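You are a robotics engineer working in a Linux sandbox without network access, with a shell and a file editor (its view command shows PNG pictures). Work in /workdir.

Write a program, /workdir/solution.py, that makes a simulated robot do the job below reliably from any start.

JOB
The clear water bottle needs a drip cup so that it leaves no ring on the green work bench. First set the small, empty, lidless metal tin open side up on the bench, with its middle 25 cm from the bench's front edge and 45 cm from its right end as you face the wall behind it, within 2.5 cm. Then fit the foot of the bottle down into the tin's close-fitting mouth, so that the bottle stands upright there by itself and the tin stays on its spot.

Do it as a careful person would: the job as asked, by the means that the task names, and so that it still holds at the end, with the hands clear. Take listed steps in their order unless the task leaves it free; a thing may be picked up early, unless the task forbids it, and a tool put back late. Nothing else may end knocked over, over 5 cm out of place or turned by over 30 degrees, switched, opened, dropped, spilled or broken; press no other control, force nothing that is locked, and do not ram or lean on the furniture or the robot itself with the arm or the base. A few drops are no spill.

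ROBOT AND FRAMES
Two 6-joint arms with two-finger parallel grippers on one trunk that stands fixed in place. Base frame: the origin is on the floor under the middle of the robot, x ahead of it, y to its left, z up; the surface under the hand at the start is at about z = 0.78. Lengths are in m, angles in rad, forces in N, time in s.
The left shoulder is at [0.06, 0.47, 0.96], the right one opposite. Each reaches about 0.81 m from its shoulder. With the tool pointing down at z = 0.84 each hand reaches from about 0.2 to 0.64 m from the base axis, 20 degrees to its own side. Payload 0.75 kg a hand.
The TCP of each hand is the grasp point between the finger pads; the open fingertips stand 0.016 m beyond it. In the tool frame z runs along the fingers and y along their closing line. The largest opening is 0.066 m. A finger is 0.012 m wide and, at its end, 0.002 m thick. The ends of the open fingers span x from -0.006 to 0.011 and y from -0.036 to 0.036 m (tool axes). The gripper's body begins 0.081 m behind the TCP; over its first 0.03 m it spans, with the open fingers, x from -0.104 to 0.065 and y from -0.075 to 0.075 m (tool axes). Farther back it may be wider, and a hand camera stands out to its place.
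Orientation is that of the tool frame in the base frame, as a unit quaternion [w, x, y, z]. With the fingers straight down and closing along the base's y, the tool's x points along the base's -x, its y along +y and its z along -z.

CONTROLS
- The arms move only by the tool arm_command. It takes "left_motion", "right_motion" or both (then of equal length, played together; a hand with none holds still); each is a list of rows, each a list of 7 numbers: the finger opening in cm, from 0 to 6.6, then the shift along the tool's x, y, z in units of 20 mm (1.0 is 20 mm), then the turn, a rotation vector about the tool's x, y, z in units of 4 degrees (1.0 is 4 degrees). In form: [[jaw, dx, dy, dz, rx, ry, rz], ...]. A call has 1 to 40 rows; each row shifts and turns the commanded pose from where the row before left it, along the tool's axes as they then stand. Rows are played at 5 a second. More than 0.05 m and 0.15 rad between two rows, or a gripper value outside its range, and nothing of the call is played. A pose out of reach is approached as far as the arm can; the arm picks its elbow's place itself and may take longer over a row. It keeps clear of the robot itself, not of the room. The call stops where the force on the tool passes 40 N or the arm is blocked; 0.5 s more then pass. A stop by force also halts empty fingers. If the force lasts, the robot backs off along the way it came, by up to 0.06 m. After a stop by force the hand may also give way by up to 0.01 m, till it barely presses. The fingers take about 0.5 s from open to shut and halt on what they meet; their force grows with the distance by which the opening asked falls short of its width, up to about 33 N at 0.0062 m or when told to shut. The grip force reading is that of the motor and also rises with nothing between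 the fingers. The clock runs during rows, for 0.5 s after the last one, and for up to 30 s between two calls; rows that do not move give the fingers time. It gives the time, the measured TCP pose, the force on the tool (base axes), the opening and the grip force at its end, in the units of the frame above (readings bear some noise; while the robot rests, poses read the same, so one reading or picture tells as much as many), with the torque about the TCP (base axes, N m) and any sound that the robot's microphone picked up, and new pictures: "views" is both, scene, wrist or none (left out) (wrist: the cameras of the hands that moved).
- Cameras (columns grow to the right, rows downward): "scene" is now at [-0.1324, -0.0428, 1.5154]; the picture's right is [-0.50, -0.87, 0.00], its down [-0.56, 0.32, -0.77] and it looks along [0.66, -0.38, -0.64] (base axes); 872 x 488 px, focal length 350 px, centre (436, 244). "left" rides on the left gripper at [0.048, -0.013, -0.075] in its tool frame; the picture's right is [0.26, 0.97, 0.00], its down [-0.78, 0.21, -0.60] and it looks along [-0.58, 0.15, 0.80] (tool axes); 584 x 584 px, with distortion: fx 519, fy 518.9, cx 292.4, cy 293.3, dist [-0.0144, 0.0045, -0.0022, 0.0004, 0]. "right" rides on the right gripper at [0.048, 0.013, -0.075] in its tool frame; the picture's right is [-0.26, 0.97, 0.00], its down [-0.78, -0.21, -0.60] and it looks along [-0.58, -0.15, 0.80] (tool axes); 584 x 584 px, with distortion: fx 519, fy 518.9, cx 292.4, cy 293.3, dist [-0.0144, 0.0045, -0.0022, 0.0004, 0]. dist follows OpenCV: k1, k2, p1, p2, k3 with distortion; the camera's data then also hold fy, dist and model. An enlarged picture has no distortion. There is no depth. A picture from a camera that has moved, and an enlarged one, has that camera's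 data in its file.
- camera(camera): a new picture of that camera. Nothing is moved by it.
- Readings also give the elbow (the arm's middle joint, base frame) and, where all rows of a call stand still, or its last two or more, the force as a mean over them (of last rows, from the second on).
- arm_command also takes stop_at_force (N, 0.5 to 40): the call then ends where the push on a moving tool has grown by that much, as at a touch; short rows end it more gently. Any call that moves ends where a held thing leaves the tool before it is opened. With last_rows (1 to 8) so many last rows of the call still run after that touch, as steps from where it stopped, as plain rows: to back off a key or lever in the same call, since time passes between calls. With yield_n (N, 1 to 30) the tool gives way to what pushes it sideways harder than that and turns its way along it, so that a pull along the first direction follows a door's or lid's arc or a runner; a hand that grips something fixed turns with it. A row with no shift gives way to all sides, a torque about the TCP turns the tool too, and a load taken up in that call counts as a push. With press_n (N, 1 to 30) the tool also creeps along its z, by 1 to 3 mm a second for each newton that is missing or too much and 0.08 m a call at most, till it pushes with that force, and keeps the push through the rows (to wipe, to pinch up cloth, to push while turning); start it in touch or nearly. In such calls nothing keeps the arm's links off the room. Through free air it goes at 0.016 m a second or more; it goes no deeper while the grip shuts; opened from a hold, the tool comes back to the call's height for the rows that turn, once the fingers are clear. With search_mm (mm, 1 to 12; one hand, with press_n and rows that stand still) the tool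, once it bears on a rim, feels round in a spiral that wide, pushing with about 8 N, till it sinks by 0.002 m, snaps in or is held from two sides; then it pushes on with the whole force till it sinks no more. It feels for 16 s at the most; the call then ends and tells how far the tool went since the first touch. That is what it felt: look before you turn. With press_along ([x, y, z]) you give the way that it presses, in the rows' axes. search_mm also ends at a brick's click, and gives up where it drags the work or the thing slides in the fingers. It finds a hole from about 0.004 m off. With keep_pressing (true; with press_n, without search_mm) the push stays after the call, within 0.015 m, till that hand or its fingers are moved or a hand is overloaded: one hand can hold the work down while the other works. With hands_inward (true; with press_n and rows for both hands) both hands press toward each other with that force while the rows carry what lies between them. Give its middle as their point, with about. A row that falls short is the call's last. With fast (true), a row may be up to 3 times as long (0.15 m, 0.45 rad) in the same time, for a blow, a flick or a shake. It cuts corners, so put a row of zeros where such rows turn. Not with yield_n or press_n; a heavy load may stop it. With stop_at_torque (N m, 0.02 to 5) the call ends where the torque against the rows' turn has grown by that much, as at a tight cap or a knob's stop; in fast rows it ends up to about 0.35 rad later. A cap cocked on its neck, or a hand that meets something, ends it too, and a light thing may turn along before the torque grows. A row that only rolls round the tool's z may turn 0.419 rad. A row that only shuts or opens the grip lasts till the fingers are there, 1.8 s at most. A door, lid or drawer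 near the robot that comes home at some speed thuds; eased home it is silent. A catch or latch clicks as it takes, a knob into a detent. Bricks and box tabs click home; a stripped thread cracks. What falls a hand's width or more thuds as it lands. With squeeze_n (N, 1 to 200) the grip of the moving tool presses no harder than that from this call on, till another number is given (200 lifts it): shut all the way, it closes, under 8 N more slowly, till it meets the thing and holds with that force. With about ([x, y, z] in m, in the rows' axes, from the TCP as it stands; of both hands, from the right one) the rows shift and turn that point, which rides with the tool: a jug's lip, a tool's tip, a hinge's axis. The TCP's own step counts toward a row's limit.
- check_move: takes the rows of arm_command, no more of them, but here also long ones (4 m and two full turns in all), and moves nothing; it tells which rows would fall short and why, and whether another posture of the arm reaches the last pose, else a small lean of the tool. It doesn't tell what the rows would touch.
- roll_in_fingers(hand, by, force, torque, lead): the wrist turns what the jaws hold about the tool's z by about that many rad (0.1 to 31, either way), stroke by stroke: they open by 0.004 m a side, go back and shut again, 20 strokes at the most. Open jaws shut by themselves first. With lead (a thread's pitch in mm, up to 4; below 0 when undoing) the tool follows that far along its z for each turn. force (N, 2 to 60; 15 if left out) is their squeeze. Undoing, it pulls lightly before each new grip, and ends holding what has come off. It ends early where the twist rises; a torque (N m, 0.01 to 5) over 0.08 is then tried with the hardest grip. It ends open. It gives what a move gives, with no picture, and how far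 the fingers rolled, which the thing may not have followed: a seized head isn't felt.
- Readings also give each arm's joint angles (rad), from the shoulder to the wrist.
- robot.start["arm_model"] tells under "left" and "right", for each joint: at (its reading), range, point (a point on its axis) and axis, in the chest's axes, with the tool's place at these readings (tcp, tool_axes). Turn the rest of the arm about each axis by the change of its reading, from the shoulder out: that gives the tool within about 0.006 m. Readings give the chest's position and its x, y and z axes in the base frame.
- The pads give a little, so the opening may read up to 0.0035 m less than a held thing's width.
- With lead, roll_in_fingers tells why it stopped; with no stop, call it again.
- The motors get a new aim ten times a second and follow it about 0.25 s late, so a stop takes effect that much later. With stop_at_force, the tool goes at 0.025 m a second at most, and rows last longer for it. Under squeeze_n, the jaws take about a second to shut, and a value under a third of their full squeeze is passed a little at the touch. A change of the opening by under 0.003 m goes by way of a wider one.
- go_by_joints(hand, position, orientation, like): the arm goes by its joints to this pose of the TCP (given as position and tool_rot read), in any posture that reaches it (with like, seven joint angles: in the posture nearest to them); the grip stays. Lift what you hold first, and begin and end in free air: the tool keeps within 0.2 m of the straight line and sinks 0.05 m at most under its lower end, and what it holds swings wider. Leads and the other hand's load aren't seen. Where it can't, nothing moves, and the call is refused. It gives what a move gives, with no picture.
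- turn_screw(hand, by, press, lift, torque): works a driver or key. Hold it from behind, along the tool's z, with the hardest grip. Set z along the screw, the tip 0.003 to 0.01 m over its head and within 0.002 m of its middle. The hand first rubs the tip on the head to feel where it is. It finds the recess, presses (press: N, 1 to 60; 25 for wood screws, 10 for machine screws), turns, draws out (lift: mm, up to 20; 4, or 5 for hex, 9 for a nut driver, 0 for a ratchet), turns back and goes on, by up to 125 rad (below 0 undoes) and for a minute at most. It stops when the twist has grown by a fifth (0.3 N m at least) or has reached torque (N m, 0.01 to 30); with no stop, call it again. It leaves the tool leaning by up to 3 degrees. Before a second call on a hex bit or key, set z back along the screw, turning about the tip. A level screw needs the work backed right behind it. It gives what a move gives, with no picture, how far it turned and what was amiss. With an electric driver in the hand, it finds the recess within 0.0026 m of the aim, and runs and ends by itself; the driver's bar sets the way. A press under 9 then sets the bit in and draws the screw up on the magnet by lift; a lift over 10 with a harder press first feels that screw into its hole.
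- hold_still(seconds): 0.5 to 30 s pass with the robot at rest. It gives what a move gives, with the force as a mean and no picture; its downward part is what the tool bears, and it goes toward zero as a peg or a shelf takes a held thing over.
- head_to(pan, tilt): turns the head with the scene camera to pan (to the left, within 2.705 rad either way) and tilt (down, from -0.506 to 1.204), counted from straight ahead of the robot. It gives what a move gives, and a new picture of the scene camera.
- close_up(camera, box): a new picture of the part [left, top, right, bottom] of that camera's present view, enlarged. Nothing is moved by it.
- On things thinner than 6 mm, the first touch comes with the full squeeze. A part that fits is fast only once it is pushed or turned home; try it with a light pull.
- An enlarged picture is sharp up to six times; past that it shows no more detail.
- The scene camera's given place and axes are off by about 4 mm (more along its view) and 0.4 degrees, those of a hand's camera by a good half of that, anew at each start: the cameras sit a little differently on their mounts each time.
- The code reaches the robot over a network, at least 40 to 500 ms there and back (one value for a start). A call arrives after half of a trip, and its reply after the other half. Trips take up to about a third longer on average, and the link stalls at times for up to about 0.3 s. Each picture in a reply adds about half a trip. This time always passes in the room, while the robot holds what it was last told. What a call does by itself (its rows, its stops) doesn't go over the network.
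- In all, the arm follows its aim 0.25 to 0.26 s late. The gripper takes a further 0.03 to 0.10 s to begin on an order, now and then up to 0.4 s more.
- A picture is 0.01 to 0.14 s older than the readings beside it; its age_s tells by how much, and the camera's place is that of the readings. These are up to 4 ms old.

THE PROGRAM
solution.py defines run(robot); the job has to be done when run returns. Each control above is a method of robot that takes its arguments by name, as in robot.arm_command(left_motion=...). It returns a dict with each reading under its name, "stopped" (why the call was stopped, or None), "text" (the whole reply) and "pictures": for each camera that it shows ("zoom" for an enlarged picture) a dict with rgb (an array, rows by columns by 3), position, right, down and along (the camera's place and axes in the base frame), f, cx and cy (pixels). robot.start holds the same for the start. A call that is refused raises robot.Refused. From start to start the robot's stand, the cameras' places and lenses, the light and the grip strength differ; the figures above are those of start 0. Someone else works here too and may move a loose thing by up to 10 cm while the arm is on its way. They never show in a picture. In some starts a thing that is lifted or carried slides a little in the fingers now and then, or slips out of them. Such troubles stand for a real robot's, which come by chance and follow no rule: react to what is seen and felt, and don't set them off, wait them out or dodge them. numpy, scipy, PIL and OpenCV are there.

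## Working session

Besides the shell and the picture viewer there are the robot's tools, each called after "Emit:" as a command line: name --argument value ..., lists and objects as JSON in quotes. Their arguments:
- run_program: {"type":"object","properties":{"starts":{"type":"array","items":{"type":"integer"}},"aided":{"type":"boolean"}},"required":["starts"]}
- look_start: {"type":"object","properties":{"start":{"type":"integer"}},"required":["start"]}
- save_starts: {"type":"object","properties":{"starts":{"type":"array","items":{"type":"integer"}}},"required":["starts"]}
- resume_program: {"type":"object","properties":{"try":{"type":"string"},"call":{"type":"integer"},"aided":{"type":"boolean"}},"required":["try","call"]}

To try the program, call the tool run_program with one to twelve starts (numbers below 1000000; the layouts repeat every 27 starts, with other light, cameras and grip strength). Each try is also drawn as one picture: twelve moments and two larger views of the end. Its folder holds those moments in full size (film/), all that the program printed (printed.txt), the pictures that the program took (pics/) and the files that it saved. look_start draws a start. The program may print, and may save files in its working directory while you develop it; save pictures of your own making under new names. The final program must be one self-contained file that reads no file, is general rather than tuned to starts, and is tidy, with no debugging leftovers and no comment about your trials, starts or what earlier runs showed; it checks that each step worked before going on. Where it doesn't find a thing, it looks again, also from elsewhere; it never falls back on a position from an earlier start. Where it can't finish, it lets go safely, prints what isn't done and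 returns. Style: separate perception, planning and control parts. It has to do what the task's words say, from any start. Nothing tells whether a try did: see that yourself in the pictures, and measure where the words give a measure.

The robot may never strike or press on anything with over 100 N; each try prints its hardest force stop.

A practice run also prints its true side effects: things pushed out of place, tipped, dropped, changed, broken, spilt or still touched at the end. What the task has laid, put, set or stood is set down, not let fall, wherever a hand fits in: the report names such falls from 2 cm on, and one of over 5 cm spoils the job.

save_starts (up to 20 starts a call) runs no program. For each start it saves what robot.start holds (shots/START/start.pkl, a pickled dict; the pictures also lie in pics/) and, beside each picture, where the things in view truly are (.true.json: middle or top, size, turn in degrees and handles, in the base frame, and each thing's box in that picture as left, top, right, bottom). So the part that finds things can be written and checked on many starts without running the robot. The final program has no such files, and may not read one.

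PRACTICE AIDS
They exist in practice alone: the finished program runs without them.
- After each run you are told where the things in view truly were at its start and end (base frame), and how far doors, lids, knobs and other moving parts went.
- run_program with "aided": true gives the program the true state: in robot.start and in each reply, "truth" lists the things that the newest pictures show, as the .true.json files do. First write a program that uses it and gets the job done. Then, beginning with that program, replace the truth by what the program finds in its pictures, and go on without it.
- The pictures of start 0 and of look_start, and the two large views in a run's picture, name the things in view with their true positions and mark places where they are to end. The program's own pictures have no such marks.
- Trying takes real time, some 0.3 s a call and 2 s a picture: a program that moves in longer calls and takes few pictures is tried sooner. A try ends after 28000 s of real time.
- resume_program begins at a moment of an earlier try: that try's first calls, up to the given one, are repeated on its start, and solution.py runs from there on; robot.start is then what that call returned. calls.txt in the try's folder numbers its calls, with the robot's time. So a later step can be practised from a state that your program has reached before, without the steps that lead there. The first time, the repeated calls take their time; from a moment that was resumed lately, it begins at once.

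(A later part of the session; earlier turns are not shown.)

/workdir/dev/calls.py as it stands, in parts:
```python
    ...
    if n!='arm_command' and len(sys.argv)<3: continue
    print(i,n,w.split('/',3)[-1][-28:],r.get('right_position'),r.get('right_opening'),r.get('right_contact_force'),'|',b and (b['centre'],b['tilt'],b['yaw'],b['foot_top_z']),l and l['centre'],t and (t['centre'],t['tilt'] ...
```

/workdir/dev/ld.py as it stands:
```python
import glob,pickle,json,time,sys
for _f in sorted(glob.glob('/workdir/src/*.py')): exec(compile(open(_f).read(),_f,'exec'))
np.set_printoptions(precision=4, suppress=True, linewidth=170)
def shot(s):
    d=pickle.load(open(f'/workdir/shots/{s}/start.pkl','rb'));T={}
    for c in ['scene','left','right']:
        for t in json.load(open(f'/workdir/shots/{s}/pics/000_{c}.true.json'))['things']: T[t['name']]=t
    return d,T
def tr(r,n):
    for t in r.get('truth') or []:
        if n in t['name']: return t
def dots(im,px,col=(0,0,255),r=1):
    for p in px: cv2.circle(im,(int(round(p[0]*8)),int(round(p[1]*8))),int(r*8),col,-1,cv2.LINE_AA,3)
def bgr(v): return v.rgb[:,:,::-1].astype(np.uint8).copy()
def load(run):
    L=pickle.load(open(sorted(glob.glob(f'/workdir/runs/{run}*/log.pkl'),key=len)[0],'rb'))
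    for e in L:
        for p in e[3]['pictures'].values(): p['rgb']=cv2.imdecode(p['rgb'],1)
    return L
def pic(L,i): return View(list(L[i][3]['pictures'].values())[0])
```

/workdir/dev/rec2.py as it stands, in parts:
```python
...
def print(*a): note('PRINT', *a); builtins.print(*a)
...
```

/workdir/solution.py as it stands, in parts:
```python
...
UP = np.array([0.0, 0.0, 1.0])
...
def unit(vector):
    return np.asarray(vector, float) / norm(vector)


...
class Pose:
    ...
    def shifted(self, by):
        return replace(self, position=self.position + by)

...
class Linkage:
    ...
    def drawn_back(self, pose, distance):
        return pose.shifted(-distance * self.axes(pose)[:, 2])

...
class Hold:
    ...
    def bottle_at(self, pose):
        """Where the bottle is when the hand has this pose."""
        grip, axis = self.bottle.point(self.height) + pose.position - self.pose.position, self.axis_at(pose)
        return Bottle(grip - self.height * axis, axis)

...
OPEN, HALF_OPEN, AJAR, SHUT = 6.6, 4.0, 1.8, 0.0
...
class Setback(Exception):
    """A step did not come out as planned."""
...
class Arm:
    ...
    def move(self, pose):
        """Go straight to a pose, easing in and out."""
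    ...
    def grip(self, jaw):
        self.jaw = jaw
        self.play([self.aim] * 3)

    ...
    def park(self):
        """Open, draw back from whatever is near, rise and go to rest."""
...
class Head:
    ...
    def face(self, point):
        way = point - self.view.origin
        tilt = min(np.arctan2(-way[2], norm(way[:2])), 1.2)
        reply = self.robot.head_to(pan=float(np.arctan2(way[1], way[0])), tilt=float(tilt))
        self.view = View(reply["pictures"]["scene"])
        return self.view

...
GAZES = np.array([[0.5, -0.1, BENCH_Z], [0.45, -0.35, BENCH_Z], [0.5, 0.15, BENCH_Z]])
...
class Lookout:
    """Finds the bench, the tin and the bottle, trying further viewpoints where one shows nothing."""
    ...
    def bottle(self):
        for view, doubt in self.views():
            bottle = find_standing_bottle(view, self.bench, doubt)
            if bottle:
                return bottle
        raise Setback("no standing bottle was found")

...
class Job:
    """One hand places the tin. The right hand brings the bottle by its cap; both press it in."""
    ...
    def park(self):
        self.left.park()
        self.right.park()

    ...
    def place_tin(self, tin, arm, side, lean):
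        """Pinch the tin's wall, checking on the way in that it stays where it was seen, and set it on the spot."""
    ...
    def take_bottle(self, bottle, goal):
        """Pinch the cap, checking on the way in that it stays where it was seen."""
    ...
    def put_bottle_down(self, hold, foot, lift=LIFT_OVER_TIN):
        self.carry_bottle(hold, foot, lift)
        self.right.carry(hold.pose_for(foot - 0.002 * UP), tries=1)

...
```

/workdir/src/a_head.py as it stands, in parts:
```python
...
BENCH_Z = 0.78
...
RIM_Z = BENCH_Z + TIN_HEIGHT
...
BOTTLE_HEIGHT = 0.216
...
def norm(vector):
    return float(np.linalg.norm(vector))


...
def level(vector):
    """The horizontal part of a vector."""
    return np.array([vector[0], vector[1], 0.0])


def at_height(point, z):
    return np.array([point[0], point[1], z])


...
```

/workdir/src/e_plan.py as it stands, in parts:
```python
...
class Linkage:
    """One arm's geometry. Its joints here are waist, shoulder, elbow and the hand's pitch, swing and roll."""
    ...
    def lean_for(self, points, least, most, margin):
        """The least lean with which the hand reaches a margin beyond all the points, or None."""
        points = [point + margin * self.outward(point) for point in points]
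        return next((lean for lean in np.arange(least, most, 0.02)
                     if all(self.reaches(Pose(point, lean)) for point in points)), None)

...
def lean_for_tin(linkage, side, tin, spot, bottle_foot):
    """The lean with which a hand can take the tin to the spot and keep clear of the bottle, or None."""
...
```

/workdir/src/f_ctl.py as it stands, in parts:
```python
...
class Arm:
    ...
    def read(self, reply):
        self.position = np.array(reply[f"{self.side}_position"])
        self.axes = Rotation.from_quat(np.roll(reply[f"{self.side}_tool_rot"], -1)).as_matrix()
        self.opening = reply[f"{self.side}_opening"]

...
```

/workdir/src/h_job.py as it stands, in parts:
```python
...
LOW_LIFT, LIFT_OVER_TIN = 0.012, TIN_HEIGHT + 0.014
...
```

Emit:
run_program --starts '[30,22,23,34,35,36,37,38,39]' --aided true

```text
start 30: the program ran to its end; ended at 162 s after 117 calls; force stops 0; side effects: none; picture: runs/039_start30/film.png
truly, at the start (base frame, m): used-up polish tin middle [0.45, 0.08, 0.789], turned -90.0 degrees; green work bench top [0.49, 0.32, 0.78], turned -90.0 degrees; water bottle middle [0.53, -0.2, 0.886], turned -90.0 degrees; lid middle [0.53, -0.2, 0.99], turned -90.0 degrees; middle bench drawer middle [0.406, 0.32, 0.662], slid to 0.0 (shut 0.0, open 0.33); left small cupboard door middle [0.774, 0.159, 1.002], turned to 0.0 degrees (shut 0.0, open 112.0); right bench drawer middle [0.406, -0.187, 0.662], slid to 0.0 (shut 0.0, open 0.33)
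truly, at the end (base frame, m): used-up polish tin middle [0.458, -0.082, 0.789], turned -90.0 degrees; green work bench top [0.49, 0.32, 0.78], turned -90.0 degrees; water bottle middle [0.458, -0.082, 0.89], turned -77.0 degrees
truly, parts that move: middle bench drawer slides from 0 (shut) to 330 (open) mm: 0 at the start, 0 to 0 on the way, 0 at the end; left small cupboard door turns from 0 (shut) to 112 (open) degrees: 0 at the start, 0 to 0 on the way, 0 at the end; right bench drawer slides from 0 (shut) to 330 (open) mm: 0 at the start, 0 to 0 on the way, 0 at the end; right small cupboard door turns from 0 (shut) to 112 (open) degrees: 0 at the start, 0 to 0 on the way, 0 at the end
Looking again: the tin is not under the fingers.
The bottle's foot is 14 mm deep in the tin.
Done: the bottle stands in the tin, 23.4 cm from the front edge and 44.6 cm from the right end.

start 22: the program ran to its end; ended at 145 s after 100 calls; force stops 0; side effects: none; picture: runs/039_start22/film.png
truly, at the start (base frame, m): used-up polish tin middle [0.45, 0.13, 0.789], turned -90.0 degrees; green work bench top [0.49, 0.37, 0.78], turned -90.0 degrees; water bottle middle [0.53, -0.15, 0.886], turned -90.0 degrees; lid middle [0.53, -0.15, 0.99], turned -90.0 degrees; middle bench drawer middle [0.406, 0.37, 0.662], slid to 0.0 (shut 0.0, open 0.33); sole brush middle [0.55, -0.33, 0.797], turned -70.0 degrees; right bench drawer middle [0.406, -0.137, 0.662], slid to 0.0 (shut 0.0, open 0.33); left small cupboard door middle [0.774, 0.209, 1.002], turned to 0.0 degrees (shut 0.0, open 112.0); olive duster middle [0.606, 0.484, 0.793], its own corners [[0.668, 0.546, 0.781], [0.549, 0.525, 0.782], [0.549, 0.455, 0.782], [0.67, 0.449, 0.782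]], 36% lying open; right small cupboard door middle [0.774, -0.069, 1.002], turned to 0.0 degrees (shut 0.0, open 112.0)
truly, at the end (base frame, m): used-up polish tin middle [0.468, -0.025, 0.789], turned -101.0 degrees; green work bench top [0.49, 0.37, 0.78], turned -90.0 degrees; water bottle middle [0.467, -0.025, 0.891], turned -78.0 degrees
truly, parts that move: middle bench drawer slides from 0 (shut) to 330 (open) mm: 0 at the start, 0 to 0 on the way, 0 at the end; right bench drawer slides from 0 (shut) to 330 (open) mm: 0 at the start, 0 to 0 on the way, 0 at the end; left small cupboard door turns from 0 (shut) to 112 (open) degrees: 0 at the start, 0 to 0 on the way, 0 at the end; right small cupboard door turns from 0 (shut) to 112 (open) degrees: 0 at the start, 0 to 0 on the way, 0 at the end
Looking again: the tin is not where it was.
The bottle's foot is 13 mm deep in the tin.
Done: the bottle stands in the tin, 24.4 cm from the front edge and 45.1 cm from the right end.

start 23: the program ran to its end; ended at 141 s after 97 calls; force stops 0; side effects: none; picture: runs/039_start23/film.png
truly, at the start (base frame, m): used-up polish tin middle [0.45, 0.18, 0.789], turned -90.0 degrees; green work bench top [0.49, 0.42, 0.78], turned -90.0 degrees; water bottle middle [0.53, -0.1, 0.886], turned -90.0 degrees; lid middle [0.53, -0.1, 0.99], turned -90.0 degrees; left small cupboard door middle [0.774, 0.259, 1.002], turned to 0.0 degrees (shut 0.0, open 112.0); right bench drawer middle [0.406, -0.087, 0.662], slid to 0.0 (shut 0.0, open 0.33); middle bench drawer middle [0.406, 0.42, 0.662], slid to 0.0 (shut 0.0, open 0.33); sole brush middle [0.55, -0.28, 0.797], turned -70.0 degrees; right small cupboard door middle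 [0.774, -0.019, 1.002], turned to 0.0 degrees (shut 0.0, open 112.0)
truly, at the end (base frame, m): used-up polish tin middle [0.468, 0.019, 0.789], turned -120.0 degrees; green work bench top [0.49, 0.42, 0.78], turned -90.0 degrees; water bottle middle [0.468, 0.019, 0.89], turned -80.0 degrees
truly, parts that move: left small cupboard door turns from 0 (shut) to 112 (open) degrees: 0 at the start, 0 to 0 on the way, 0 at the end; right bench drawer slides from 0 (shut) to 330 (open) mm: 0 at the start, 0 to 0 on the way, 0 at the end; middle bench drawer slides from 0 (shut) to 330 (open) mm: 0 at the start, 0 to 0 on the way, 0 at the end; right small cupboard door turns from 0 (shut) to 112 (open) degrees: 0 at the start, 0 to 0 on the way, 0 at the end
The bottle's foot is 14 mm deep in the tin.
Done: the bottle stands in the tin, 24.3 cm from the front edge and 44.8 cm from the right end.

start 34: the program ran to its end; ended at 142 s after 88 calls; force stops 0; side effects: none; picture: runs/039_start34/film.png
truly, at the start (base frame, m): used-up polish tin middle [0.45, 0.18, 0.789], turned -90.0 degrees; green work bench top [0.49, 0.42, 0.78], turned -90.0 degrees; water bottle middle [0.53, -0.1, 0.886], turned -90.0 degrees; lid middle [0.53, -0.1, 0.99], turned -90.0 degrees; right bench drawer middle [0.406, -0.087, 0.662], slid to 0.0 (shut 0.0, open 0.33); sole brush middle [0.55, -0.28, 0.797], turned -70.0 degrees
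truly, at the end (base frame, m): used-up polish tin middle [0.468, 0.024, 0.789], turned -103.0 degrees; green work bench top [0.49, 0.42, 0.78], turned -90.0 degrees; water bottle middle [0.466, 0.023, 0.891], turned -78.0 degrees
truly, parts that move: right bench drawer slides from 0 (shut) to 330 (open) mm: 0 at the start, 0 to 0 on the way, 0 at the end; left small cupboard door turns from 0 (shut) to 112 (open) degrees: 0 at the start, 0 to 0 on the way, 0 at the end; right small cupboard door turns from 0 (shut) to 112 (open) degrees: 0 at the start, 0 to 0 on the way, 0 at the end; middle bench drawer slides from 0 (shut) to 330 (open) mm: 0 at the start, 0 to 0 on the way, 0 at the end
The bottle's foot is 13 mm deep in the tin.
Done: the bottle stands in the tin, 24.4 cm from the front edge and 45.2 cm from the right end.

start 35: the program ran to its end; ended at 142 s after 100 calls; force stops 0; side effects: none; picture: runs/039_start35/film.png
truly, at the start (base frame, m): used-up polish tin middle [0.45, 0.13, 0.789], turned -90.0 degrees; green work bench top [0.49, 0.37, 0.78], turned -90.0 degrees; water bottle middle [0.53, -0.15, 0.886], turned -90.0 degrees; lid middle [0.53, -0.15, 0.99], turned -90.0 degrees; sole brush middle [0.55, -0.33, 0.797], turned -70.0 degrees; right bench drawer middle [0.406, -0.137, 0.662], slid to 0.0 (shut 0.0, open 0.33); left small cupboard door middle [0.774, 0.209, 1.002], turned to 0.0 degrees (shut 0.0, open 112.0); middle bench drawer middle [0.406, 0.37, 0.662], slid to 0.0 (shut 0.0, open 0.33); olive duster middle [0.606, 0.484, 0.793], its own corners [[0.668, 0.546, 0.781], [0.549, 0.525, 0.782], [0.549, 0.455, 0.782], [0.67, 0.449, 0.782]], 36% lying open
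truly, at the end (base frame, m): used-up polish tin middle [0.461, -0.03, 0.789], turned -105.0 degrees; green work bench top [0.49, 0.37, 0.78], turned -90.0 degrees; water bottle middle [0.46, -0.032, 0.891], turned -74.0 degrees
truly, parts that move: right bench drawer slides from 0 (shut) to 330 (open) mm: 0 at the start, 0 to 0 on the way, 0 at the end; left small cupboard door turns from 0 (shut) to 112 (open) degrees: 0 at the start, 0 to 0 on the way, 0 at the end; middle bench drawer slides from 0 (shut) to 330 (open) mm: 0 at the start, 0 to 0 on the way, 0 at the end; right small cupboard door turns from 0 (shut) to 112 (open) degrees: 0 at the start, 0 to 0 on the way, 0 at the end
The bottle's foot is 14 mm deep in the tin.
Done: the bottle stands in the tin, 23.6 cm from the front edge and 44.8 cm from the right end.

start 36: the program ran to its end; ended at 193 s after 103 calls; force stops 0; side effects: none; picture: runs/039_start36/film.png
truly, at the start (base frame, m): used-up polish tin middle [0.45, 0.08, 0.789], turned -90.0 degrees; green work bench top [0.49, 0.32, 0.78], turned -90.0 degrees; water bottle middle [0.53, -0.2, 0.886], turned -90.0 degrees; lid middle [0.53, -0.2, 0.99], turned -90.0 degrees; right bench drawer middle [0.406, -0.187, 0.662], slid to 0.0 (shut 0.0, open 0.33); sole brush middle [0.55, -0.38, 0.797], turned -70.0 degrees; middle bench drawer middle [0.406, 0.32, 0.662], slid to 0.0 (shut 0.0, open 0.33); left small cupboard door middle [0.774, 0.159, 1.002], turned to 0.0 degrees (shut 0.0, open 112.0); right small cupboard door middle [0.774, -0.119, 1.002], turned to 0.0 degrees (shut 0.0, open 112.0)
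truly, at the end (base frame, m): used-up polish tin middle [0.468, -0.08, 0.789], turned -98.0 degrees; green work bench top [0.49, 0.32, 0.78], turned -90.0 degrees; water bottle middle [0.467, -0.081, 0.891], turned -76.0 degrees
truly, parts that move: right bench drawer slides from 0 (shut) to 330 (open) mm: 0 at the start, 0 to 0 on the way, 0 at the end; middle bench drawer slides from 0 (shut) to 330 (open) mm: 0 at the start, 0 to 0 on the way, 0 at the end; left small cupboard door turns from 0 (shut) to 112 (open) degrees: 0 at the start, 0 to 0 on the way, 0 at the end; right small cupboard door turns from 0 (shut) to 112 (open) degrees: 0 at the start, 0 to 0 on the way, 0 at the end
Looking again: the tin is not where it was.
The bottle's foot is 14 mm deep in the tin.
Done: the bottle stands in the tin, 24.4 cm from the front edge and 45.0 cm from the right end.

start 37: the program ran to its end; ended at 139 s after 87 calls; force stops 0; side effects: none; picture: runs/039_start37/film.png
truly, at the start (base frame, m): used-up polish tin middle [0.45, 0.18, 0.789], turned -90.0 degrees; green work bench top [0.49, 0.42, 0.78], turned -90.0 degrees; water bottle middle [0.53, -0.1, 0.886], turned -90.0 degrees; lid middle [0.53, -0.1, 0.99], turned -90.0 degrees; left small cupboard door middle [0.774, 0.259, 1.002], turned to 0.0 degrees (shut 0.0, open 112.0); sole brush middle [0.55, -0.28, 0.797], turned -70.0 degrees; middle bench drawer middle [0.406, 0.42, 0.662], slid to 0.0 (shut 0.0, open 0.33); right bench drawer middle [0.406, -0.087, 0.662], slid to 0.0 (shut 0.0, open 0.33)
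truly, at the end (base frame, m): used-up polish tin middle [0.474, 0.021, 0.789], turned -101.0 degrees; green work bench top [0.49, 0.42, 0.78], turned -90.0 degrees; water bottle middle [0.474, 0.021, 0.89], turned -78.0 degrees
truly, parts that move: left small cupboard door turns from 0 (shut) to 112 (open) degrees: 0 at the start, 0 to 0 on the way, 0 at the end; middle bench drawer slides from 0 (shut) to 330 (open) mm: 0 at the start, 0 to 0 on the way, 0 at the end; right bench drawer slides from 0 (shut) to 330 (open) mm: 0 at the start, 0 to 0 on the way, 0 at the end; right small cupboard door turns from 0 (shut) to 112 (open) degrees: 0 at the start, 0 to 0 on the way, 0 at the end
The bottle's foot is 14 mm deep in the tin.
Done: the bottle stands in the tin, 25.0 cm from the front edge and 44.9 cm from the right end.

start 38: the program ran to its end; ended at 220 s after 125 calls; force stops 0; side effects: none; picture: runs/039_start38/film.png
truly, at the start (base frame, m): used-up polish tin middle [0.45, 0.13, 0.789], turned -90.0 degrees; green work bench top [0.49, 0.37, 0.78], turned -90.0 degrees; water bottle middle [0.53, -0.15, 0.886], turned -90.0 degrees; lid middle [0.53, -0.15, 0.99], turned -90.0 degrees; right bench drawer middle [0.406, -0.137, 0.662], slid to 0.0 (shut 0.0, open 0.33); sole brush middle [0.55, -0.33, 0.797], turned -70.0 degrees; middle bench drawer middle [0.406, 0.37, 0.662], slid to 0.0 (shut 0.0, open 0.33); left small cupboard door middle [0.774, 0.209, 1.002], turned to 0.0 degrees (shut 0.0, open 112.0); olive duster middle [0.606, 0.484, 0.793], its own corners [[0.668, 0.546, 0.781], [0.549, 0.525, 0.782], [0.549, 0.455, 0.782], [0.67, 0.449, 0.782]], 36% lying open
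truly, at the end (base frame, m): used-up polish tin middle [0.467, -0.029, 0.789], turned -100.0 degrees; green work bench top [0.49, 0.37, 0.78], turned -90.0 degrees; water bottle middle [0.467, -0.029, 0.891], turned -72.0 degrees
truly, parts that move: right bench drawer slides from 0 (shut) to 330 (open) mm: 0 at the start, 0 to 0 on the way, 0 at the end; middle bench drawer slides from 0 (shut) to 330 (open) mm: 0 at the start, 0 to 0 on the way, 0 at the end; left small cupboard door turns from 0 (shut) to 112 (open) degrees: 0 at the start, 0 to 0 on the way, 0 at the end; right small cupboard door turns from 0 (shut) to 112 (open) degrees: 0 at the start, 0 to 0 on the way, 0 at the end
The bottle's foot is 13 mm deep in the tin.
Done: the bottle stands in the tin, 24.4 cm from the front edge and 45.0 cm from the right end.

start 39: the program ran to its end; ended at 156 s after 102 calls; force stops 0; side effects: none; picture: runs/039_start39/film.png
truly, at the start (base frame, m): used-up polish tin middle [0.45, 0.08, 0.789], turned -90.0 degrees; green work bench top [0.49, 0.32, 0.78], turned -90.0 degrees; water bottle middle [0.53, -0.2, 0.886], turned -90.0 degrees; lid middle [0.53, -0.2, 0.99], turned -90.0 degrees; sole brush middle [0.55, -0.38, 0.797], turned -70.0 degrees; right bench drawer middle [0.406, -0.187, 0.662], slid to 0.0 (shut 0.0, open 0.33); right small cupboard door middle [0.774, -0.119, 1.002], turned to 0.0 degrees (shut 0.0, open 112.0)
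truly, at the end (base frame, m): used-up polish tin middle [0.462, -0.08, 0.789], turned -113.0 degrees; green work bench top [0.49, 0.32, 0.78], turned -90.0 degrees; water bottle middle [0.462, -0.08, 0.89], turned -78.0 degrees
truly, parts that move: right bench drawer slides from 0 (shut) to 330 (open) mm: 0 at the start, 0 to 0 on the way, 0 at the end; right small cupboard door turns from 0 (shut) to 112 (open) degrees: 0 at the start, 0 to 0 on the way, 0 at the end; left small cupboard door turns from 0 (shut) to 112 (open) degrees: 0 at the start, 0 to 0 on the way, 0 at the end; middle bench drawer slides from 0 (shut) to 330 (open) mm: 0 at the start, 0 to 0 on the way, 0 at the end
Looking again: the tin is not where it was.
The bottle's foot is 14 mm deep in the tin.
Done: the bottle stands in the tin, 23.9 cm from the front edge and 45.0 cm from the right end.
```

```bash
cd /workdir && for r in 039_start30 039_start22 039_start36 039_start39; do echo == $r; dev/tr $r | grep -B4 "PRINT Looking" | cut -c1-170; done; echo; for r in runs/039*; do r=${r#runs/}; echo $r enter $(dev/tr $r | grep -c "enter_mouth/remeasure/measure/look") body $(dev/tr $r | grep -c "take_body/grip") post $(dev/tr $r | grep -c "TRUE __init__/look") place $(dev/tr $r | grep -c "TRUE place_tin/tin_near"); done; python3 dev/spot.py runs/039*
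```

```text
== 039_start30
#11 SEE find_rims [[0.4426 0.0601 0.798 ] [-3.4 -1.3] 0.87]
#12 MOVE 20.7 l place_tin/settle/nudge [0.462 0.0856 0.8251] open 0.066 0.0 F [-9 9 5] 
#13 TRUE place_tin/look tin [0.42 0.009 0.789] 0 bottle [0.53 -0.2 0.886] 0 gap [110 -209 -19] [0 0]
#13 SEE find_rims []
#13 PRINT Looking again: the tin is not under the fingers.
== 039_start22
#9 MOVE 14.6 l place_tin/descend_to/move [0.4418 0.164 1.0629] open 0.0659 0.1 F [-13 10 -5] 
#10 MOVE 16.8 l place_tin/descend_to/move [0.4462 0.1572 0.8568] open 0.0659 0.0 F [2 -2 7] 
#11 TRUE place_tin/look tin [0.393 0.109 0.789] 0 bottle [0.53 -0.15 0.886] 0 gap [137 -259 -19] [0 0]
#11 SEE find_rims []
#11 PRINT Looking again: the tin is not where it was.
== 039_start36
#11 MOVE 22.6 l place_tin/descend_to/move [0.4223 0.1121 1.0641] open 0.066 0.1 F [-11 13 -3] 
#12 MOVE 25.4 l place_tin/descend_to/move [0.428 0.1031 0.8529] open 0.066 0.1 F [3 -2 6] 
#13 TRUE place_tin/look tin [0.389 0.041 0.789] 0 bottle [0.53 -0.2 0.886] 0 gap [141 -241 -19] [0 0]
#13 SEE find_rims []
#13 PRINT Looking again: the tin is not where it was.
== 039_start39
#9 MOVE 15.6 l place_tin/descend_to/move [0.4156 0.1153 1.0633] open 0.066 0.1 F [-11 11 -5] 
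#10 MOVE 18.0 l place_tin/descend_to/move [0.4197 0.1092 0.8545] open 0.066 0.0 F [2 -3 7] 
#11 TRUE place_tin/look tin [0.546 0.097 0.789] 0 bottle [0.53 -0.2 0.886] 0 gap [-16 -297 -19] [0 0]
#11 SEE find_rims []
#11 PRINT Looking again: the tin is not where it was.

039_start22 enter 4 body 1 post 1 place 1
039_start23 enter 5 body 1 post 2 place 1
039_start30 enter 8 body 1 post 2 place 1
039_start34 enter 4 body 1 post 1 place 1
039_start35 enter 7 body 1 post 2 place 1
039_start36 enter 4 body 1 post 2 place 1
039_start37 enter 3 body 1 post 1 place 1
039_start38 enter 9 body 2 post 1 place 1
039_start39 enter 4 body 1 post 1 place 1
039_start22  dz  12.8 spot  -2.2  -4.0 scaled   2.4   4.3 placing   2.2   6.0 enter   0   0 wait   2   0 press  -4   3 total  -2   5
039_start23  dz -11.7 spot   6.3   7.2 scaled   2.2  -0.1 placing  -4.3  -7.2 enter   0  -1 wait   0  -1 press  -4   1 total  -2  -1
039_start30  dz  -1.2 spot   2.4   1.8 scaled   1.9   1.0 placing  -4.4  -4.8 enter  -2   0 wait  -1   0 press  -7   1 total -12  -2
039_start34  dz  -2.0 spot   2.9   3.0 scaled   2.2   1.7 placing  -2.9  -4.0 enter  -1   0 wait   3   1 press  -4   4 total  -2   4
039_start35  dz   3.4 spot   0.6  -1.2 scaled   1.8   1.0 placing  -1.6   0.2 enter   0   1 wait  -1  -1 press  -7   1 total  -9   0
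039_start36  dz  -8.0 spot   3.6   4.0 scaled   0.8  -1.1 placing  -3.6  -7.0 enter   0   1 wait   3  -2 press  -5   4 total  -2   0
039_start37  dz   4.2 spot   2.0  -1.4 scaled   3.5   1.3 placing   1.0   3.4 enter   0   1 wait   3   0 press  -2  -2 total   4   1
039_start38  dz   4.2 spot   0.2  -2.6 scaled   1.7   0.1 placing   1.8   2.6 enter   0   0 wait  -1   1 press  -4   0 total  -3   1
039_start39  dz  -6.9 spot   4.4   2.4 scaled   2.0  -2.0 placing  -7.4  -6.4 enter   0   0 wait  -1   1 press  -4   3 total  -8   0
mean         dz  -0.6 spot   2.2   1.0 scaled   2.1   0.7 placing  -2.1  -1.9 enter  -0   0 wait   1  -0 press  -5   2 total  -4   1
std          dz   7.2 spot   2.4   3.4 scaled   0.7   1.7 placing   3.1   4.7 enter   1   1 wait   2   1 press   1   2 total   5   2
```

```bash
cd /workdir && cat > dev/maps.py <<'E'
exec(open('/workdir/dev/ld.py').read())
d,T=shot(0)
Ls={s:Linkage(d,s) for s in('left','right')}
def plan(tin,spot,foot):
    for c,(a,s) in zip('LlrR',(('left',1),('left',-1),('right',-1),('right',1))):
        if lean_for_tin(Ls[a],s,tin,spot,foot) is not None: return c
    return '#'
g=np.arange(-.1,.101,.02)
for y0 in (.08,.13,.18):
    t0=np.array([.45,y0,RIM_Z]);spot=t0+[.02,-.16,0];b=np.array([.53,y0-.28,BENCH_Z])
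    print('y0',y0,' tin moved at start | tin moved after placing | bottle moved before placing | bottle reach')
    for dx in g[::-1]:
        rows=['','','','']
        for dy in g[::-1]:
            m=np.array([dx,dy,0]);ok=norm(m)<=.101
            rows[0]+=(plan(t0+m,spot,b) if ok else ' ')+' '
            rows[1]+=(' ' if not ok else 'o' if norm(level(spot+m-b))<.068 else plan(spot+m,spot,b))+' '
            rows[2]+=(plan(t0,spot,b+m) if ok else ' ')+' '
            lean=Ls['right'].lean_for([at_height(p,BENCH_Z+BOTTLE_HEIGHT+LIFT_OVER_TIN) for p in (b+m,spot)],.85,1.5,margin=.01)
            rows[3]+=(' ' if not ok else '#' if lean is None else str(int(lean*10)%10))+' '
        print(' | '.join(rows))
E
python3 dev/maps.py
```

```text
y0 0.08  tin moved at start | tin moved after placing | bottle moved before placing | bottle reach
          L            |           #            |           L            |           8           
    L L L L L L L      |     L L r r # # o      |     L L L L L L L      |     8 8 8 8 8 8 8     
  L L L L L L L L L    |   L L L L r # # o o    |   l L L L L L L L L    |   8 8 8 8 8 8 8 8 8   
  L L L L L L L L L    |   L L L L L r # o o    |   l l L L L L L L L    |   8 8 8 8 8 8 8 8 8   
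  L L L L L L L L L    |   L L L L L L r # o    |   l l l L L L L L L    |   8 8 8 8 8 8 8 8 8   
L L L L L L L L L L L  | L L L L L L L r r # o  | # # r r L L L L L L L  | 8 8 8 8 8 8 8 8 8 8 8 
  L L L L L L L L L    |   L L L L L L l r r    |   # # r L L L L L L    |   8 8 8 8 8 8 8 8 8   
  L L L L L L L L L    |   L L L L L L L l r    |   # # L L L L L L L    |   8 8 8 8 8 8 8 8 8   
  L L L L L L L L L    |   L L L L L L L L l    |   # # L L L L L L L    |   8 8 8 8 8 8 8 8 8   
    L L L L L L L      |     L L L L L L L      |     # L L L L L L      |     8 8 8 8 8 8 8     
          L            |           L            |           L            |           8           
y0 0.13  tin moved at start | tin moved after placing | bottle moved before placing | bottle reach
          L            |           L            |           L            |           8           
    L L L L L L L      |     L L L L L # o      |     L L L L L L L      |     8 8 8 8 8 8 8     
  L L L L L L L L L    |   L L L L L L L o o    |   l L L L L L L L L    |   8 8 8 8 8 8 8 8 8   
  L L L L L L L L L    |   L L L L L L L o o    |   l l L L L L L L L    |   8 8 8 8 8 8 8 8 8   
  L L L L L L L L L    |   L L L L L L r # o    |   l l L L L L L L L    |   8 8 8 8 8 8 8 8 8   
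L L L L L L L L L L L  | L L L L L L L r r # o  | # # r r L L L L L L L  | 8 8 8 8 8 8 8 8 8 8 8 
  L L L L L L L L L    |   L L L L L L l l l    |   # # r L L L L L L    |   8 8 8 8 8 8 8 8 8   
  L L L L L L L L L    |   L L L L L L L l l    |   # # L L L L L L L    |   8 8 8 8 8 8 8 8 8   
  L L L L L L L L L    |   L L L L L L L L l    |   # # L L L L L L L    |   8 8 8 8 8 8 8 8 8   
    L L L L L L L      |     L L L L L L L      |     # L L L L L L      |     8 8 8 8 8 8 8     
          L            |           L            |           L            |           8           
y0 0.18  tin moved at start | tin moved after placing | bottle moved before placing | bottle reach
          L            |           L            |           L            |           8           
    L L L L L L L      |     L L L L L L o      |     L L L L L L L      |     9 8 8 8 8 8 8     
  L L L L L L L L L    |   L L L L L L L o o    |   L L L L L L L L L    |   9 8 8 8 8 8 8 8 8   
  L L L L L L L L L    |   L L L L L L L o o    |   l l L L L L L L L    |   8 8 8 8 8 8 8 8 8   
  L L L L L L L L L    |   L L L L L L r # o    |   l l L L L L L L L    |   8 8 8 8 8 8 8 8 8   
L L L L L L L L L L L  | L L L L L L L r r # o  | # # # # L L L L L L L  | 8 8 8 8 8 8 8 8 8 8 8 
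  L L L L L L L L L    |   L L L L L L L l l    |   # # # L L L L L L    |   8 8 8 8 8 8 8 8 8   
  L L L L L L L L L    |   L L L L L L L l l    |   # # L L L L L L L    |   8 8 8 8 8 8 8 8 8   
  L L L L L L L L L    |   L L L L L L L L l    |   # # L L L L L L L    |   8 8 8 8 8 8 8 8 8   
    L L L L L L L      |     L L L L L L L      |     # L L L L L L      |     8 8 8 8 8 8 8     
          L            |           L            |           L            |           8           
```

```bash
cd /workdir && cat > dev/stage.py <<'E'
import sys,pickle
# usage: stage.py start:scenario ...
table={}
for a in sys.argv[1:]:
    s,sc=a.split(':',1)
    d=pickle.load(open(f'/workdir/shots/{s}/start.pkl','rb'))
    table[tuple(d['left_position'])+tuple(d['right_position'])]=sc
print('''

TABLE = %r
_job_run = _run
def staged(robot):
    key = np.r_[robot.start['left_position'], robot.start['right_position']]
    sc = TABLE[min(TABLE, key=lambda k: norm(key - k))].split(',')
    print('SCENARIO', sc)
    saved = {}
    def patch(cls, name, f): saved[(cls, name)] = getattr(cls, name); setattr(cls, name, f)
    def drop(arm):
        arm.grip(OPEN if arm.opening > .015 else 2.0); aim = arm.aim
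        arm.move(arm.linkage.drawn_back(aim, .05).shifted(.01 * UP)); arm.grip(SHUT)
    if sc[0] in ('bottle', 'tin'):
        job = Job(robot); job.park(); job.lookout = Lookout(job.head, (job.left, job.right)); b = job.lookout.bottle()
        by = np.array([float(sc[1]), float(sc[2]), 0])
        if sc[0] == 'bottle':
            job.put_bottle_down(job.take_bottle(b, b.foot + by), at_height(b.foot + by, BENCH_Z))
        else:
            job.lookout.bench.corner = job.lookout.bench.corner + by
            for _ in range(3):
                tin = job.lookout.tin()
                try: job.place_tin(tin, job.left, -1, job.left.linkage.lean_for([tin, job.lookout.spot], .45, .96, margin=0)); break
                except Setback: job.park()
        job.park(); job.head.face(GAZES[0]); robot.start = {**robot.start, **robot.last}
        print('STAGED')
    elif sc[0] == 'dropb':
        old = Job.carry_bottle
        def f(self, hold, goal, lift=LIFT_OVER_TIN):
            Job.carry_bottle = old
            foot = hold.bottle_at(self.right.pose).foot
            old(self, hold, goal + float(sc[1]) * unit(level(foot - goal)), lift); drop(self.right)
            raise Setback('DROPPED')
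        patch(Job, 'carry_bottle', f)
    try: _job_run(robot)
    finally:
        for (c, n), f in saved.items(): setattr(c, n, f)
_run = staged
''' % table)
E
(cat src/*.py dev/rec2.py; python3 dev/stage.py 3:bottle,0,0.045 4:bottle,-0.02,0.08 5:bottle,0.04,0.075 6:bottle,-0.05,0.08 8:dropb,0.08 10:dropb,0.0 11:dropb,0.02 13:tin,0.03,-0.05) > solution.py; python3 - <<'E'
import json
for s in (3,4,5,6,8,10,11,13): print(s,[t['centre'] for t in json.load(open(f'/workdir/shots/{s}/pics/000_scene.true.json'))['things'] if 'tin' in t['name']])
E
```

```text
3 [[0.45, 0.08, 0.789]]
4 [[0.45, 0.18, 0.789]]
5 [[0.45, 0.13, 0.789]]
6 [[0.45, 0.08, 0.789]]
8 [[0.45, 0.13, 0.789]]
10 [[0.45, 0.18, 0.789]]
11 [[0.45, 0.13, 0.789]]
13 [[0.45, 0.18, 0.789]]
```

Emit:
run_program --starts '[3,4,5,6,8,10,11,13]' --aided true

```text
start 3: the program ran to its end; ended at 203 s after 122 calls; force stops 0; side effects: none; picture: runs/040_start3/film.png
truly, at the start (base frame, m): used-up polish tin middle [0.45, 0.08, 0.789], turned -90.0 degrees; green work bench top [0.49, 0.32, 0.78], turned -90.0 degrees; water bottle middle [0.53, -0.2, 0.886], turned -90.0 degrees; lid middle [0.53, -0.2, 0.99], turned -90.0 degrees; sole brush middle [0.55, -0.38, 0.797], turned -70.0 degrees; right bench drawer middle [0.406, -0.187, 0.662], slid to 0.0 (shut 0.0, open 0.33); right small cupboard door middle [0.774, -0.119, 1.002], turned to 0.0 degrees (shut 0.0, open 112.0); middle bench drawer middle [0.406, 0.32, 0.662], slid to 0.0 (shut 0.0, open 0.33); steel water bowl middle [0.73, -0.405, 0.813], turned -90.0 degrees; left small cupboard door middle [0.774, 0.159, 1.002], turned to 0.0 degrees (shut 0.0, open 112.0)
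truly, at the end (base frame, m): used-up polish tin middle [0.46, -0.08, 0.789], turned -112.0 degrees; green work bench top [0.49, 0.32, 0.78], turned -90.0 degrees; water bottle middle [0.46, -0.081, 0.89], turned -76.0 degrees
truly, parts that move: right bench drawer slides from 0 (shut) to 330 (open) mm: 0 at the start, 0 to 0 on the way, 0 at the end; right small cupboard door turns from 0 (shut) to 112 (open) degrees: 0 at the start, 0 to 0 on the way, 0 at the end; middle bench drawer slides from 0 (shut) to 330 (open) mm: 0 at the start, 0 to 0 on the way, 0 at the end; left small cupboard door turns from 0 (shut) to 112 (open) degrees: 0 at the start, 0 to 0 on the way, 0 at the end
SCENARIO ['bottle', '0', '0.045']
STAGED
The bottle's foot is 13 mm deep in the tin.
Done: the bottle stands in the tin, 23.6 cm from the front edge and 44.9 cm from the right end.

start 4: the program ran to its end; ended at 230 s after 147 calls; force stops 0; side effects: none; picture: runs/040_start4/film.png
truly, at the start (base frame, m): used-up polish tin middle [0.45, 0.18, 0.789], turned -90.0 degrees; green work bench top [0.49, 0.42, 0.78], turned -90.0 degrees; water bottle middle [0.53, -0.1, 0.886], turned -90.0 degrees; lid middle [0.53, -0.1, 0.99], turned -90.0 degrees; sole brush middle [0.55, -0.28, 0.797], turned -70.0 degrees; right bench drawer middle [0.406, -0.087, 0.662], slid to 0.0 (shut 0.0, open 0.33)
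truly, at the end (base frame, m): used-up polish tin middle [0.464, 0.023, 0.789], turned -102.0 degrees; green work bench top [0.49, 0.42, 0.78], turned -90.0 degrees; water bottle middle [0.464, 0.023, 0.89], turned -78.0 degrees
truly, parts that move: right bench drawer slides from 0 (shut) to 330 (open) mm: 0 at the start, 0 to 0 on the way, 0 at the end; right small cupboard door turns from 0 (shut) to 112 (open) degrees: 0 at the start, 0 to 0 on the way, 0 at the end; left small cupboard door turns from 0 (shut) to 112 (open) degrees: 0 at the start, 0 to 0 on the way, 0 at the end; middle bench drawer slides from 0 (shut) to 330 (open) mm: 0 at the start, 0 to 0 on the way, 0 at the end
SCENARIO ['bottle', '-0.02', '0.08']
STAGED
The bottle's foot is 14 mm deep in the tin.
Done: the bottle stands in the tin, 24.0 cm from the front edge and 45.1 cm from the right end.

start 5: the program ran to its end; ended at 173 s after 111 calls; force stops 0; side effects: none; picture: runs/040_start5/film.png
truly, at the start (base frame, m): used-up polish tin middle [0.45, 0.13, 0.789], turned -90.0 degrees; green work bench top [0.49, 0.37, 0.78], turned -90.0 degrees; water bottle middle [0.53, -0.15, 0.886], turned -90.0 degrees; lid middle [0.53, -0.15, 0.99], turned -90.0 degrees; right bench drawer middle [0.406, -0.137, 0.662], slid to 0.0 (shut 0.0, open 0.33); sole brush middle [0.55, -0.33, 0.797], turned -70.0 degrees
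truly, at the end (base frame, m): used-up polish tin middle [0.478, -0.018, 0.789], turned -94.0 degrees; green work bench top [0.49, 0.37, 0.78], turned -90.0 degrees; water bottle middle [0.476, -0.019, 0.891], turned -79.0 degrees
truly, parts that move: right bench drawer slides from 0 (shut) to 330 (open) mm: 0 at the start, 0 to 0 on the way, 0 at the end; right small cupboard door turns from 0 (shut) to 112 (open) degrees: 0 at the start, 0 to 0 on the way, 0 at the end; left small cupboard door turns from 0 (shut) to 112 (open) degrees: 0 at the start, 0 to 0 on the way, 0 at the end; middle bench drawer slides from 0 (shut) to 330 (open) mm: 0 at the start, 0 to 0 on the way, 0 at the end
SCENARIO ['bottle', '0.04', '0.075']
STAGED
The bottle's foot is 14 mm deep in the tin.
Done: the bottle stands in the tin, 25.4 cm from the front edge and 45.9 cm from the right end.

start 6: the program ran to its end; ended at 213 s after 144 calls; force stops 0; side effects: none; picture: runs/040_start6/film.png
truly, at the start (base frame, m): used-up polish tin middle [0.45, 0.08, 0.789], turned -90.0 degrees; green work bench top [0.49, 0.32, 0.78], turned -90.0 degrees; water bottle middle [0.53, -0.2, 0.886], turned -90.0 degrees; lid middle [0.53, -0.2, 0.99], turned -90.0 degrees; sole brush middle [0.55, -0.38, 0.797], turned -70.0 degrees; right bench drawer middle [0.406, -0.187, 0.662], slid to 0.0 (shut 0.0, open 0.33); right small cupboard door middle [0.774, -0.119, 1.002], turned to 0.0 degrees (shut 0.0, open 112.0); middle bench drawer middle [0.406, 0.32, 0.662], slid to 0.0 (shut 0.0, open 0.33); left small cupboard door middle [0.774, 0.159, 1.002], turned to 0.0 degrees (shut 0.0, open 112.0)
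truly, at the end (base frame, m): used-up polish tin middle [0.469, -0.077, 0.789], turned -98.0 degrees; green work bench top [0.49, 0.32, 0.78], turned -90.0 degrees; water bottle middle [0.468, -0.078, 0.891], turned -78.0 degrees
truly, parts that move: right bench drawer slides from 0 (shut) to 330 (open) mm: 0 at the start, 0 to 0 on the way, 0 at the end; right small cupboard door turns from 0 (shut) to 112 (open) degrees: 0 at the start, 0 to 0 on the way, 0 at the end; middle bench drawer slides from 0 (shut) to 330 (open) mm: 0 at the start, 0 to 0 on the way, 0 at the end; left small cupboard door turns from 0 (shut) to 112 (open) degrees: 0 at the start, 0 to 0 on the way, 0 at the end
SCENARIO ['bottle', '-0.05', '0.08']
STAGED
The bottle's foot is 13 mm deep in the tin.
Done: the bottle stands in the tin, 24.5 cm from the front edge and 45.0 cm from the right end.

start 8: the program ran to its end; ended at 173 s after 121 calls; force stops 0; side effects: none; picture: runs/040_start8/film.png
truly, at the start (base frame, m): used-up polish tin middle [0.45, 0.13, 0.789], turned -90.0 degrees; green work bench top [0.49, 0.37, 0.78], turned -90.0 degrees; water bottle middle [0.53, -0.15, 0.886], turned -90.0 degrees; lid middle [0.53, -0.15, 0.99], turned -90.0 degrees; sole brush middle [0.55, -0.33, 0.797], turned -70.0 degrees; middle bench drawer middle [0.406, 0.37, 0.662], slid to 0.0 (shut 0.0, open 0.33); right bench drawer middle [0.406, -0.137, 0.662], slid to 0.0 (shut 0.0, open 0.33); left small cupboard door middle [0.774, 0.209, 1.002], turned to 0.0 degrees (shut 0.0, open 112.0); olive duster middle [0.606, 0.484, 0.793], its own corners [[0.668, 0.546, 0.781], [0.549, 0.525, 0.782], [0.549, 0.455, 0.782], [0.67, 0.449, 0.782]],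 36% lying open
truly, at the end (base frame, m): used-up polish tin middle [0.465, -0.026, 0.789], turned -102.0 degrees; green work bench top [0.49, 0.37, 0.78], turned -90.0 degrees; water bottle middle [0.465, -0.026, 0.89], turned -79.0 degrees
truly, parts that move: middle bench drawer slides from 0 (shut) to 330 (open) mm: 0 at the start, 0 to 0 on the way, 0 at the end; right bench drawer slides from 0 (shut) to 330 (open) mm: 0 at the start, 0 to 0 on the way, 0 at the end; left small cupboard door turns from 0 (shut) to 112 (open) degrees: 0 at the start, 0 to 0 on the way, 0 at the end; right small cupboard door turns from 0 (shut) to 112 (open) degrees: 0 at the start, 0 to 0 on the way, 0 at the end
SCENARIO ['dropb', '0.08']
Looking again: DROPPED.
The bottle's foot is 14 mm deep in the tin.
Done: the bottle stands in the tin, 24.1 cm from the front edge and 45.4 cm from the right end.

start 10: the program ran to its end; ended at 340 s after 214 calls; force stops 0; side effects: bottle tipped; bottle was dropped, not set down; picture: runs/040_start10/film.png
truly, at the start (base frame, m): used-up polish tin middle [0.45, 0.18, 0.789], turned -90.0 degrees; green work bench top [0.49, 0.42, 0.78], turned -90.0 degrees; water bottle middle [0.53, -0.1, 0.886], turned -90.0 degrees; lid middle [0.53, -0.1, 0.99], turned -90.0 degrees; sole brush middle [0.55, -0.28, 0.797], turned -70.0 degrees; right bench drawer middle [0.406, -0.087, 0.662], slid to 0.0 (shut 0.0, open 0.33)
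truly, at the end (base frame, m): used-up polish tin middle [0.458, 0.019, 0.789], turned -97.0 degrees; green work bench top [0.49, 0.42, 0.78], turned -90.0 degrees; water bottle middle [0.527, 0.086, 0.817], turned -36.0 degrees
truly, parts that move: right bench drawer slides from 0 (shut) to 330 (open) mm: 0 at the start, 0 to 0 on the way, 0 at the end; left small cupboard door turns from 0 (shut) to 112 (open) degrees: 0 at the start, 0 to 0 on the way, 0 at the end; right small cupboard door turns from 0 (shut) to 112 (open) degrees: 0 at the start, 0 to 0 on the way, 0 at the end; middle bench drawer slides from 0 (shut) to 330 (open) mm: 0 at the start, 0 to 0 on the way, 0 at the end
SCENARIO ['dropb', '0.0']
Looking again: DROPPED.
Looking again: no standing bottle was found.
Looking again: no standing bottle was found.
Looking again: no standing bottle was found.
Looking again: no standing bottle was found.
Looking again: no standing bottle was found.
Looking again: no standing bottle was found.
Looking again: no standing bottle was found.
Looking again: no standing bottle was found.
Looking again: no standing bottle was found.
Looking again: no standing bottle was found.
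Looking again: no standing bottle was found.
Looking again: no standing bottle was found.
Not done: the bottle does not stand in the tin on its spot.

start 11: the program ran to its end; ended at 219 s after 123 calls; force stops 0; side effects: none; picture: runs/040_start11/film.png
truly, at the start (base frame, m): used-up polish tin middle [0.45, 0.13, 0.789], turned -90.0 degrees; green work bench top [0.49, 0.37, 0.78], turned -90.0 degrees; water bottle middle [0.53, -0.15, 0.886], turned -90.0 degrees; lid middle [0.53, -0.15, 0.99], turned -90.0 degrees; left small cupboard door middle [0.774, 0.209, 1.002], turned to 0.0 degrees (shut 0.0, open 112.0); middle bench drawer middle [0.406, 0.37, 0.662], slid to 0.0 (shut 0.0, open 0.33); olive duster middle [0.606, 0.484, 0.793], its own corners [[0.668, 0.546, 0.781], [0.549, 0.525, 0.782], [0.549, 0.455, 0.782], [0.67, 0.449, 0.782]], 36% lying open; right bench drawer middle [0.406, -0.137, 0.662], slid to 0.0 (shut 0.0, open 0.33); sole brush middle [0.55, -0.33, 0.797], turned -70.0 degrees; tie of the olive duster middle [0.705, 0.48, 0.782]
truly, at the end (base frame, m): used-up polish tin middle [0.463, -0.031, 0.789], turned -103.0 degrees; green work bench top [0.49, 0.37, 0.78], turned -90.0 degrees; water bottle middle [0.463, -0.032, 0.89], turned -77.0 degrees
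truly, parts that move: left small cupboard door turns from 0 (shut) to 112 (open) degrees: 0 at the start, 0 to 0 on the way, 0 at the end; middle bench drawer slides from 0 (shut) to 330 (open) mm: 0 at the start, 0 to 0 on the way, 0 at the end; right bench drawer slides from 0 (shut) to 330 (open) mm: 0 at the start, 0 to 0 on the way, 0 at the end; right small cupboard door turns from 0 (shut) to 112 (open) degrees: 0 at the start, 0 to 0 on the way, 0 at the end
SCENARIO ['dropb', '0.02']
Looking again: DROPPED.
The bottle's foot is 14 mm deep in the tin.
Done: the bottle stands in the tin, 24.0 cm from the front edge and 44.6 cm from the right end.

start 13: the program ran to its end; ended at 217 s after 136 calls; force stops 0; side effects: none; picture: runs/040_start13/film.png
truly, at the start (base frame, m): used-up polish tin middle [0.45, 0.18, 0.789], turned -90.0 degrees; green work bench top [0.49, 0.42, 0.78], turned -90.0 degrees; water bottle middle [0.53, -0.1, 0.886], turned -90.0 degrees; lid middle [0.53, -0.1, 0.99], turned -90.0 degrees; right bench drawer middle [0.406, -0.087, 0.662], slid to 0.0 (shut 0.0, open 0.33); sole brush middle [0.55, -0.28, 0.797], turned -70.0 degrees; left small cupboard door middle [0.774, 0.259, 1.002], turned to 0.0 degrees (shut 0.0, open 112.0)
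truly, at the end (base frame, m): used-up polish tin middle [0.469, 0.022, 0.789], turned -104.0 degrees; green work bench top [0.49, 0.42, 0.78], turned -90.0 degrees; water bottle middle [0.468, 0.022, 0.89], turned -79.0 degrees
truly, parts that move: right bench drawer slides from 0 (shut) to 330 (open) mm: 0 at the start, 0 to 0 on the way, 0 at the end; left small cupboard door turns from 0 (shut) to 112 (open) degrees: 0 at the start, 0 to 0 on the way, 0 at the end; right small cupboard door turns from 0 (shut) to 112 (open) degrees: 0 at the start, 0 to 0 on the way, 0 at the end; middle bench drawer slides from 0 (shut) to 330 (open) mm: 0 at the start, 0 to 0 on the way, 0 at the end
SCENARIO ['tin', '0.03', '-0.05']
STAGED
The bottle's foot is 14 mm deep in the tin.
Done: the bottle stands in the tin, 24.5 cm from the front edge and 45.0 cm from the right end.
```

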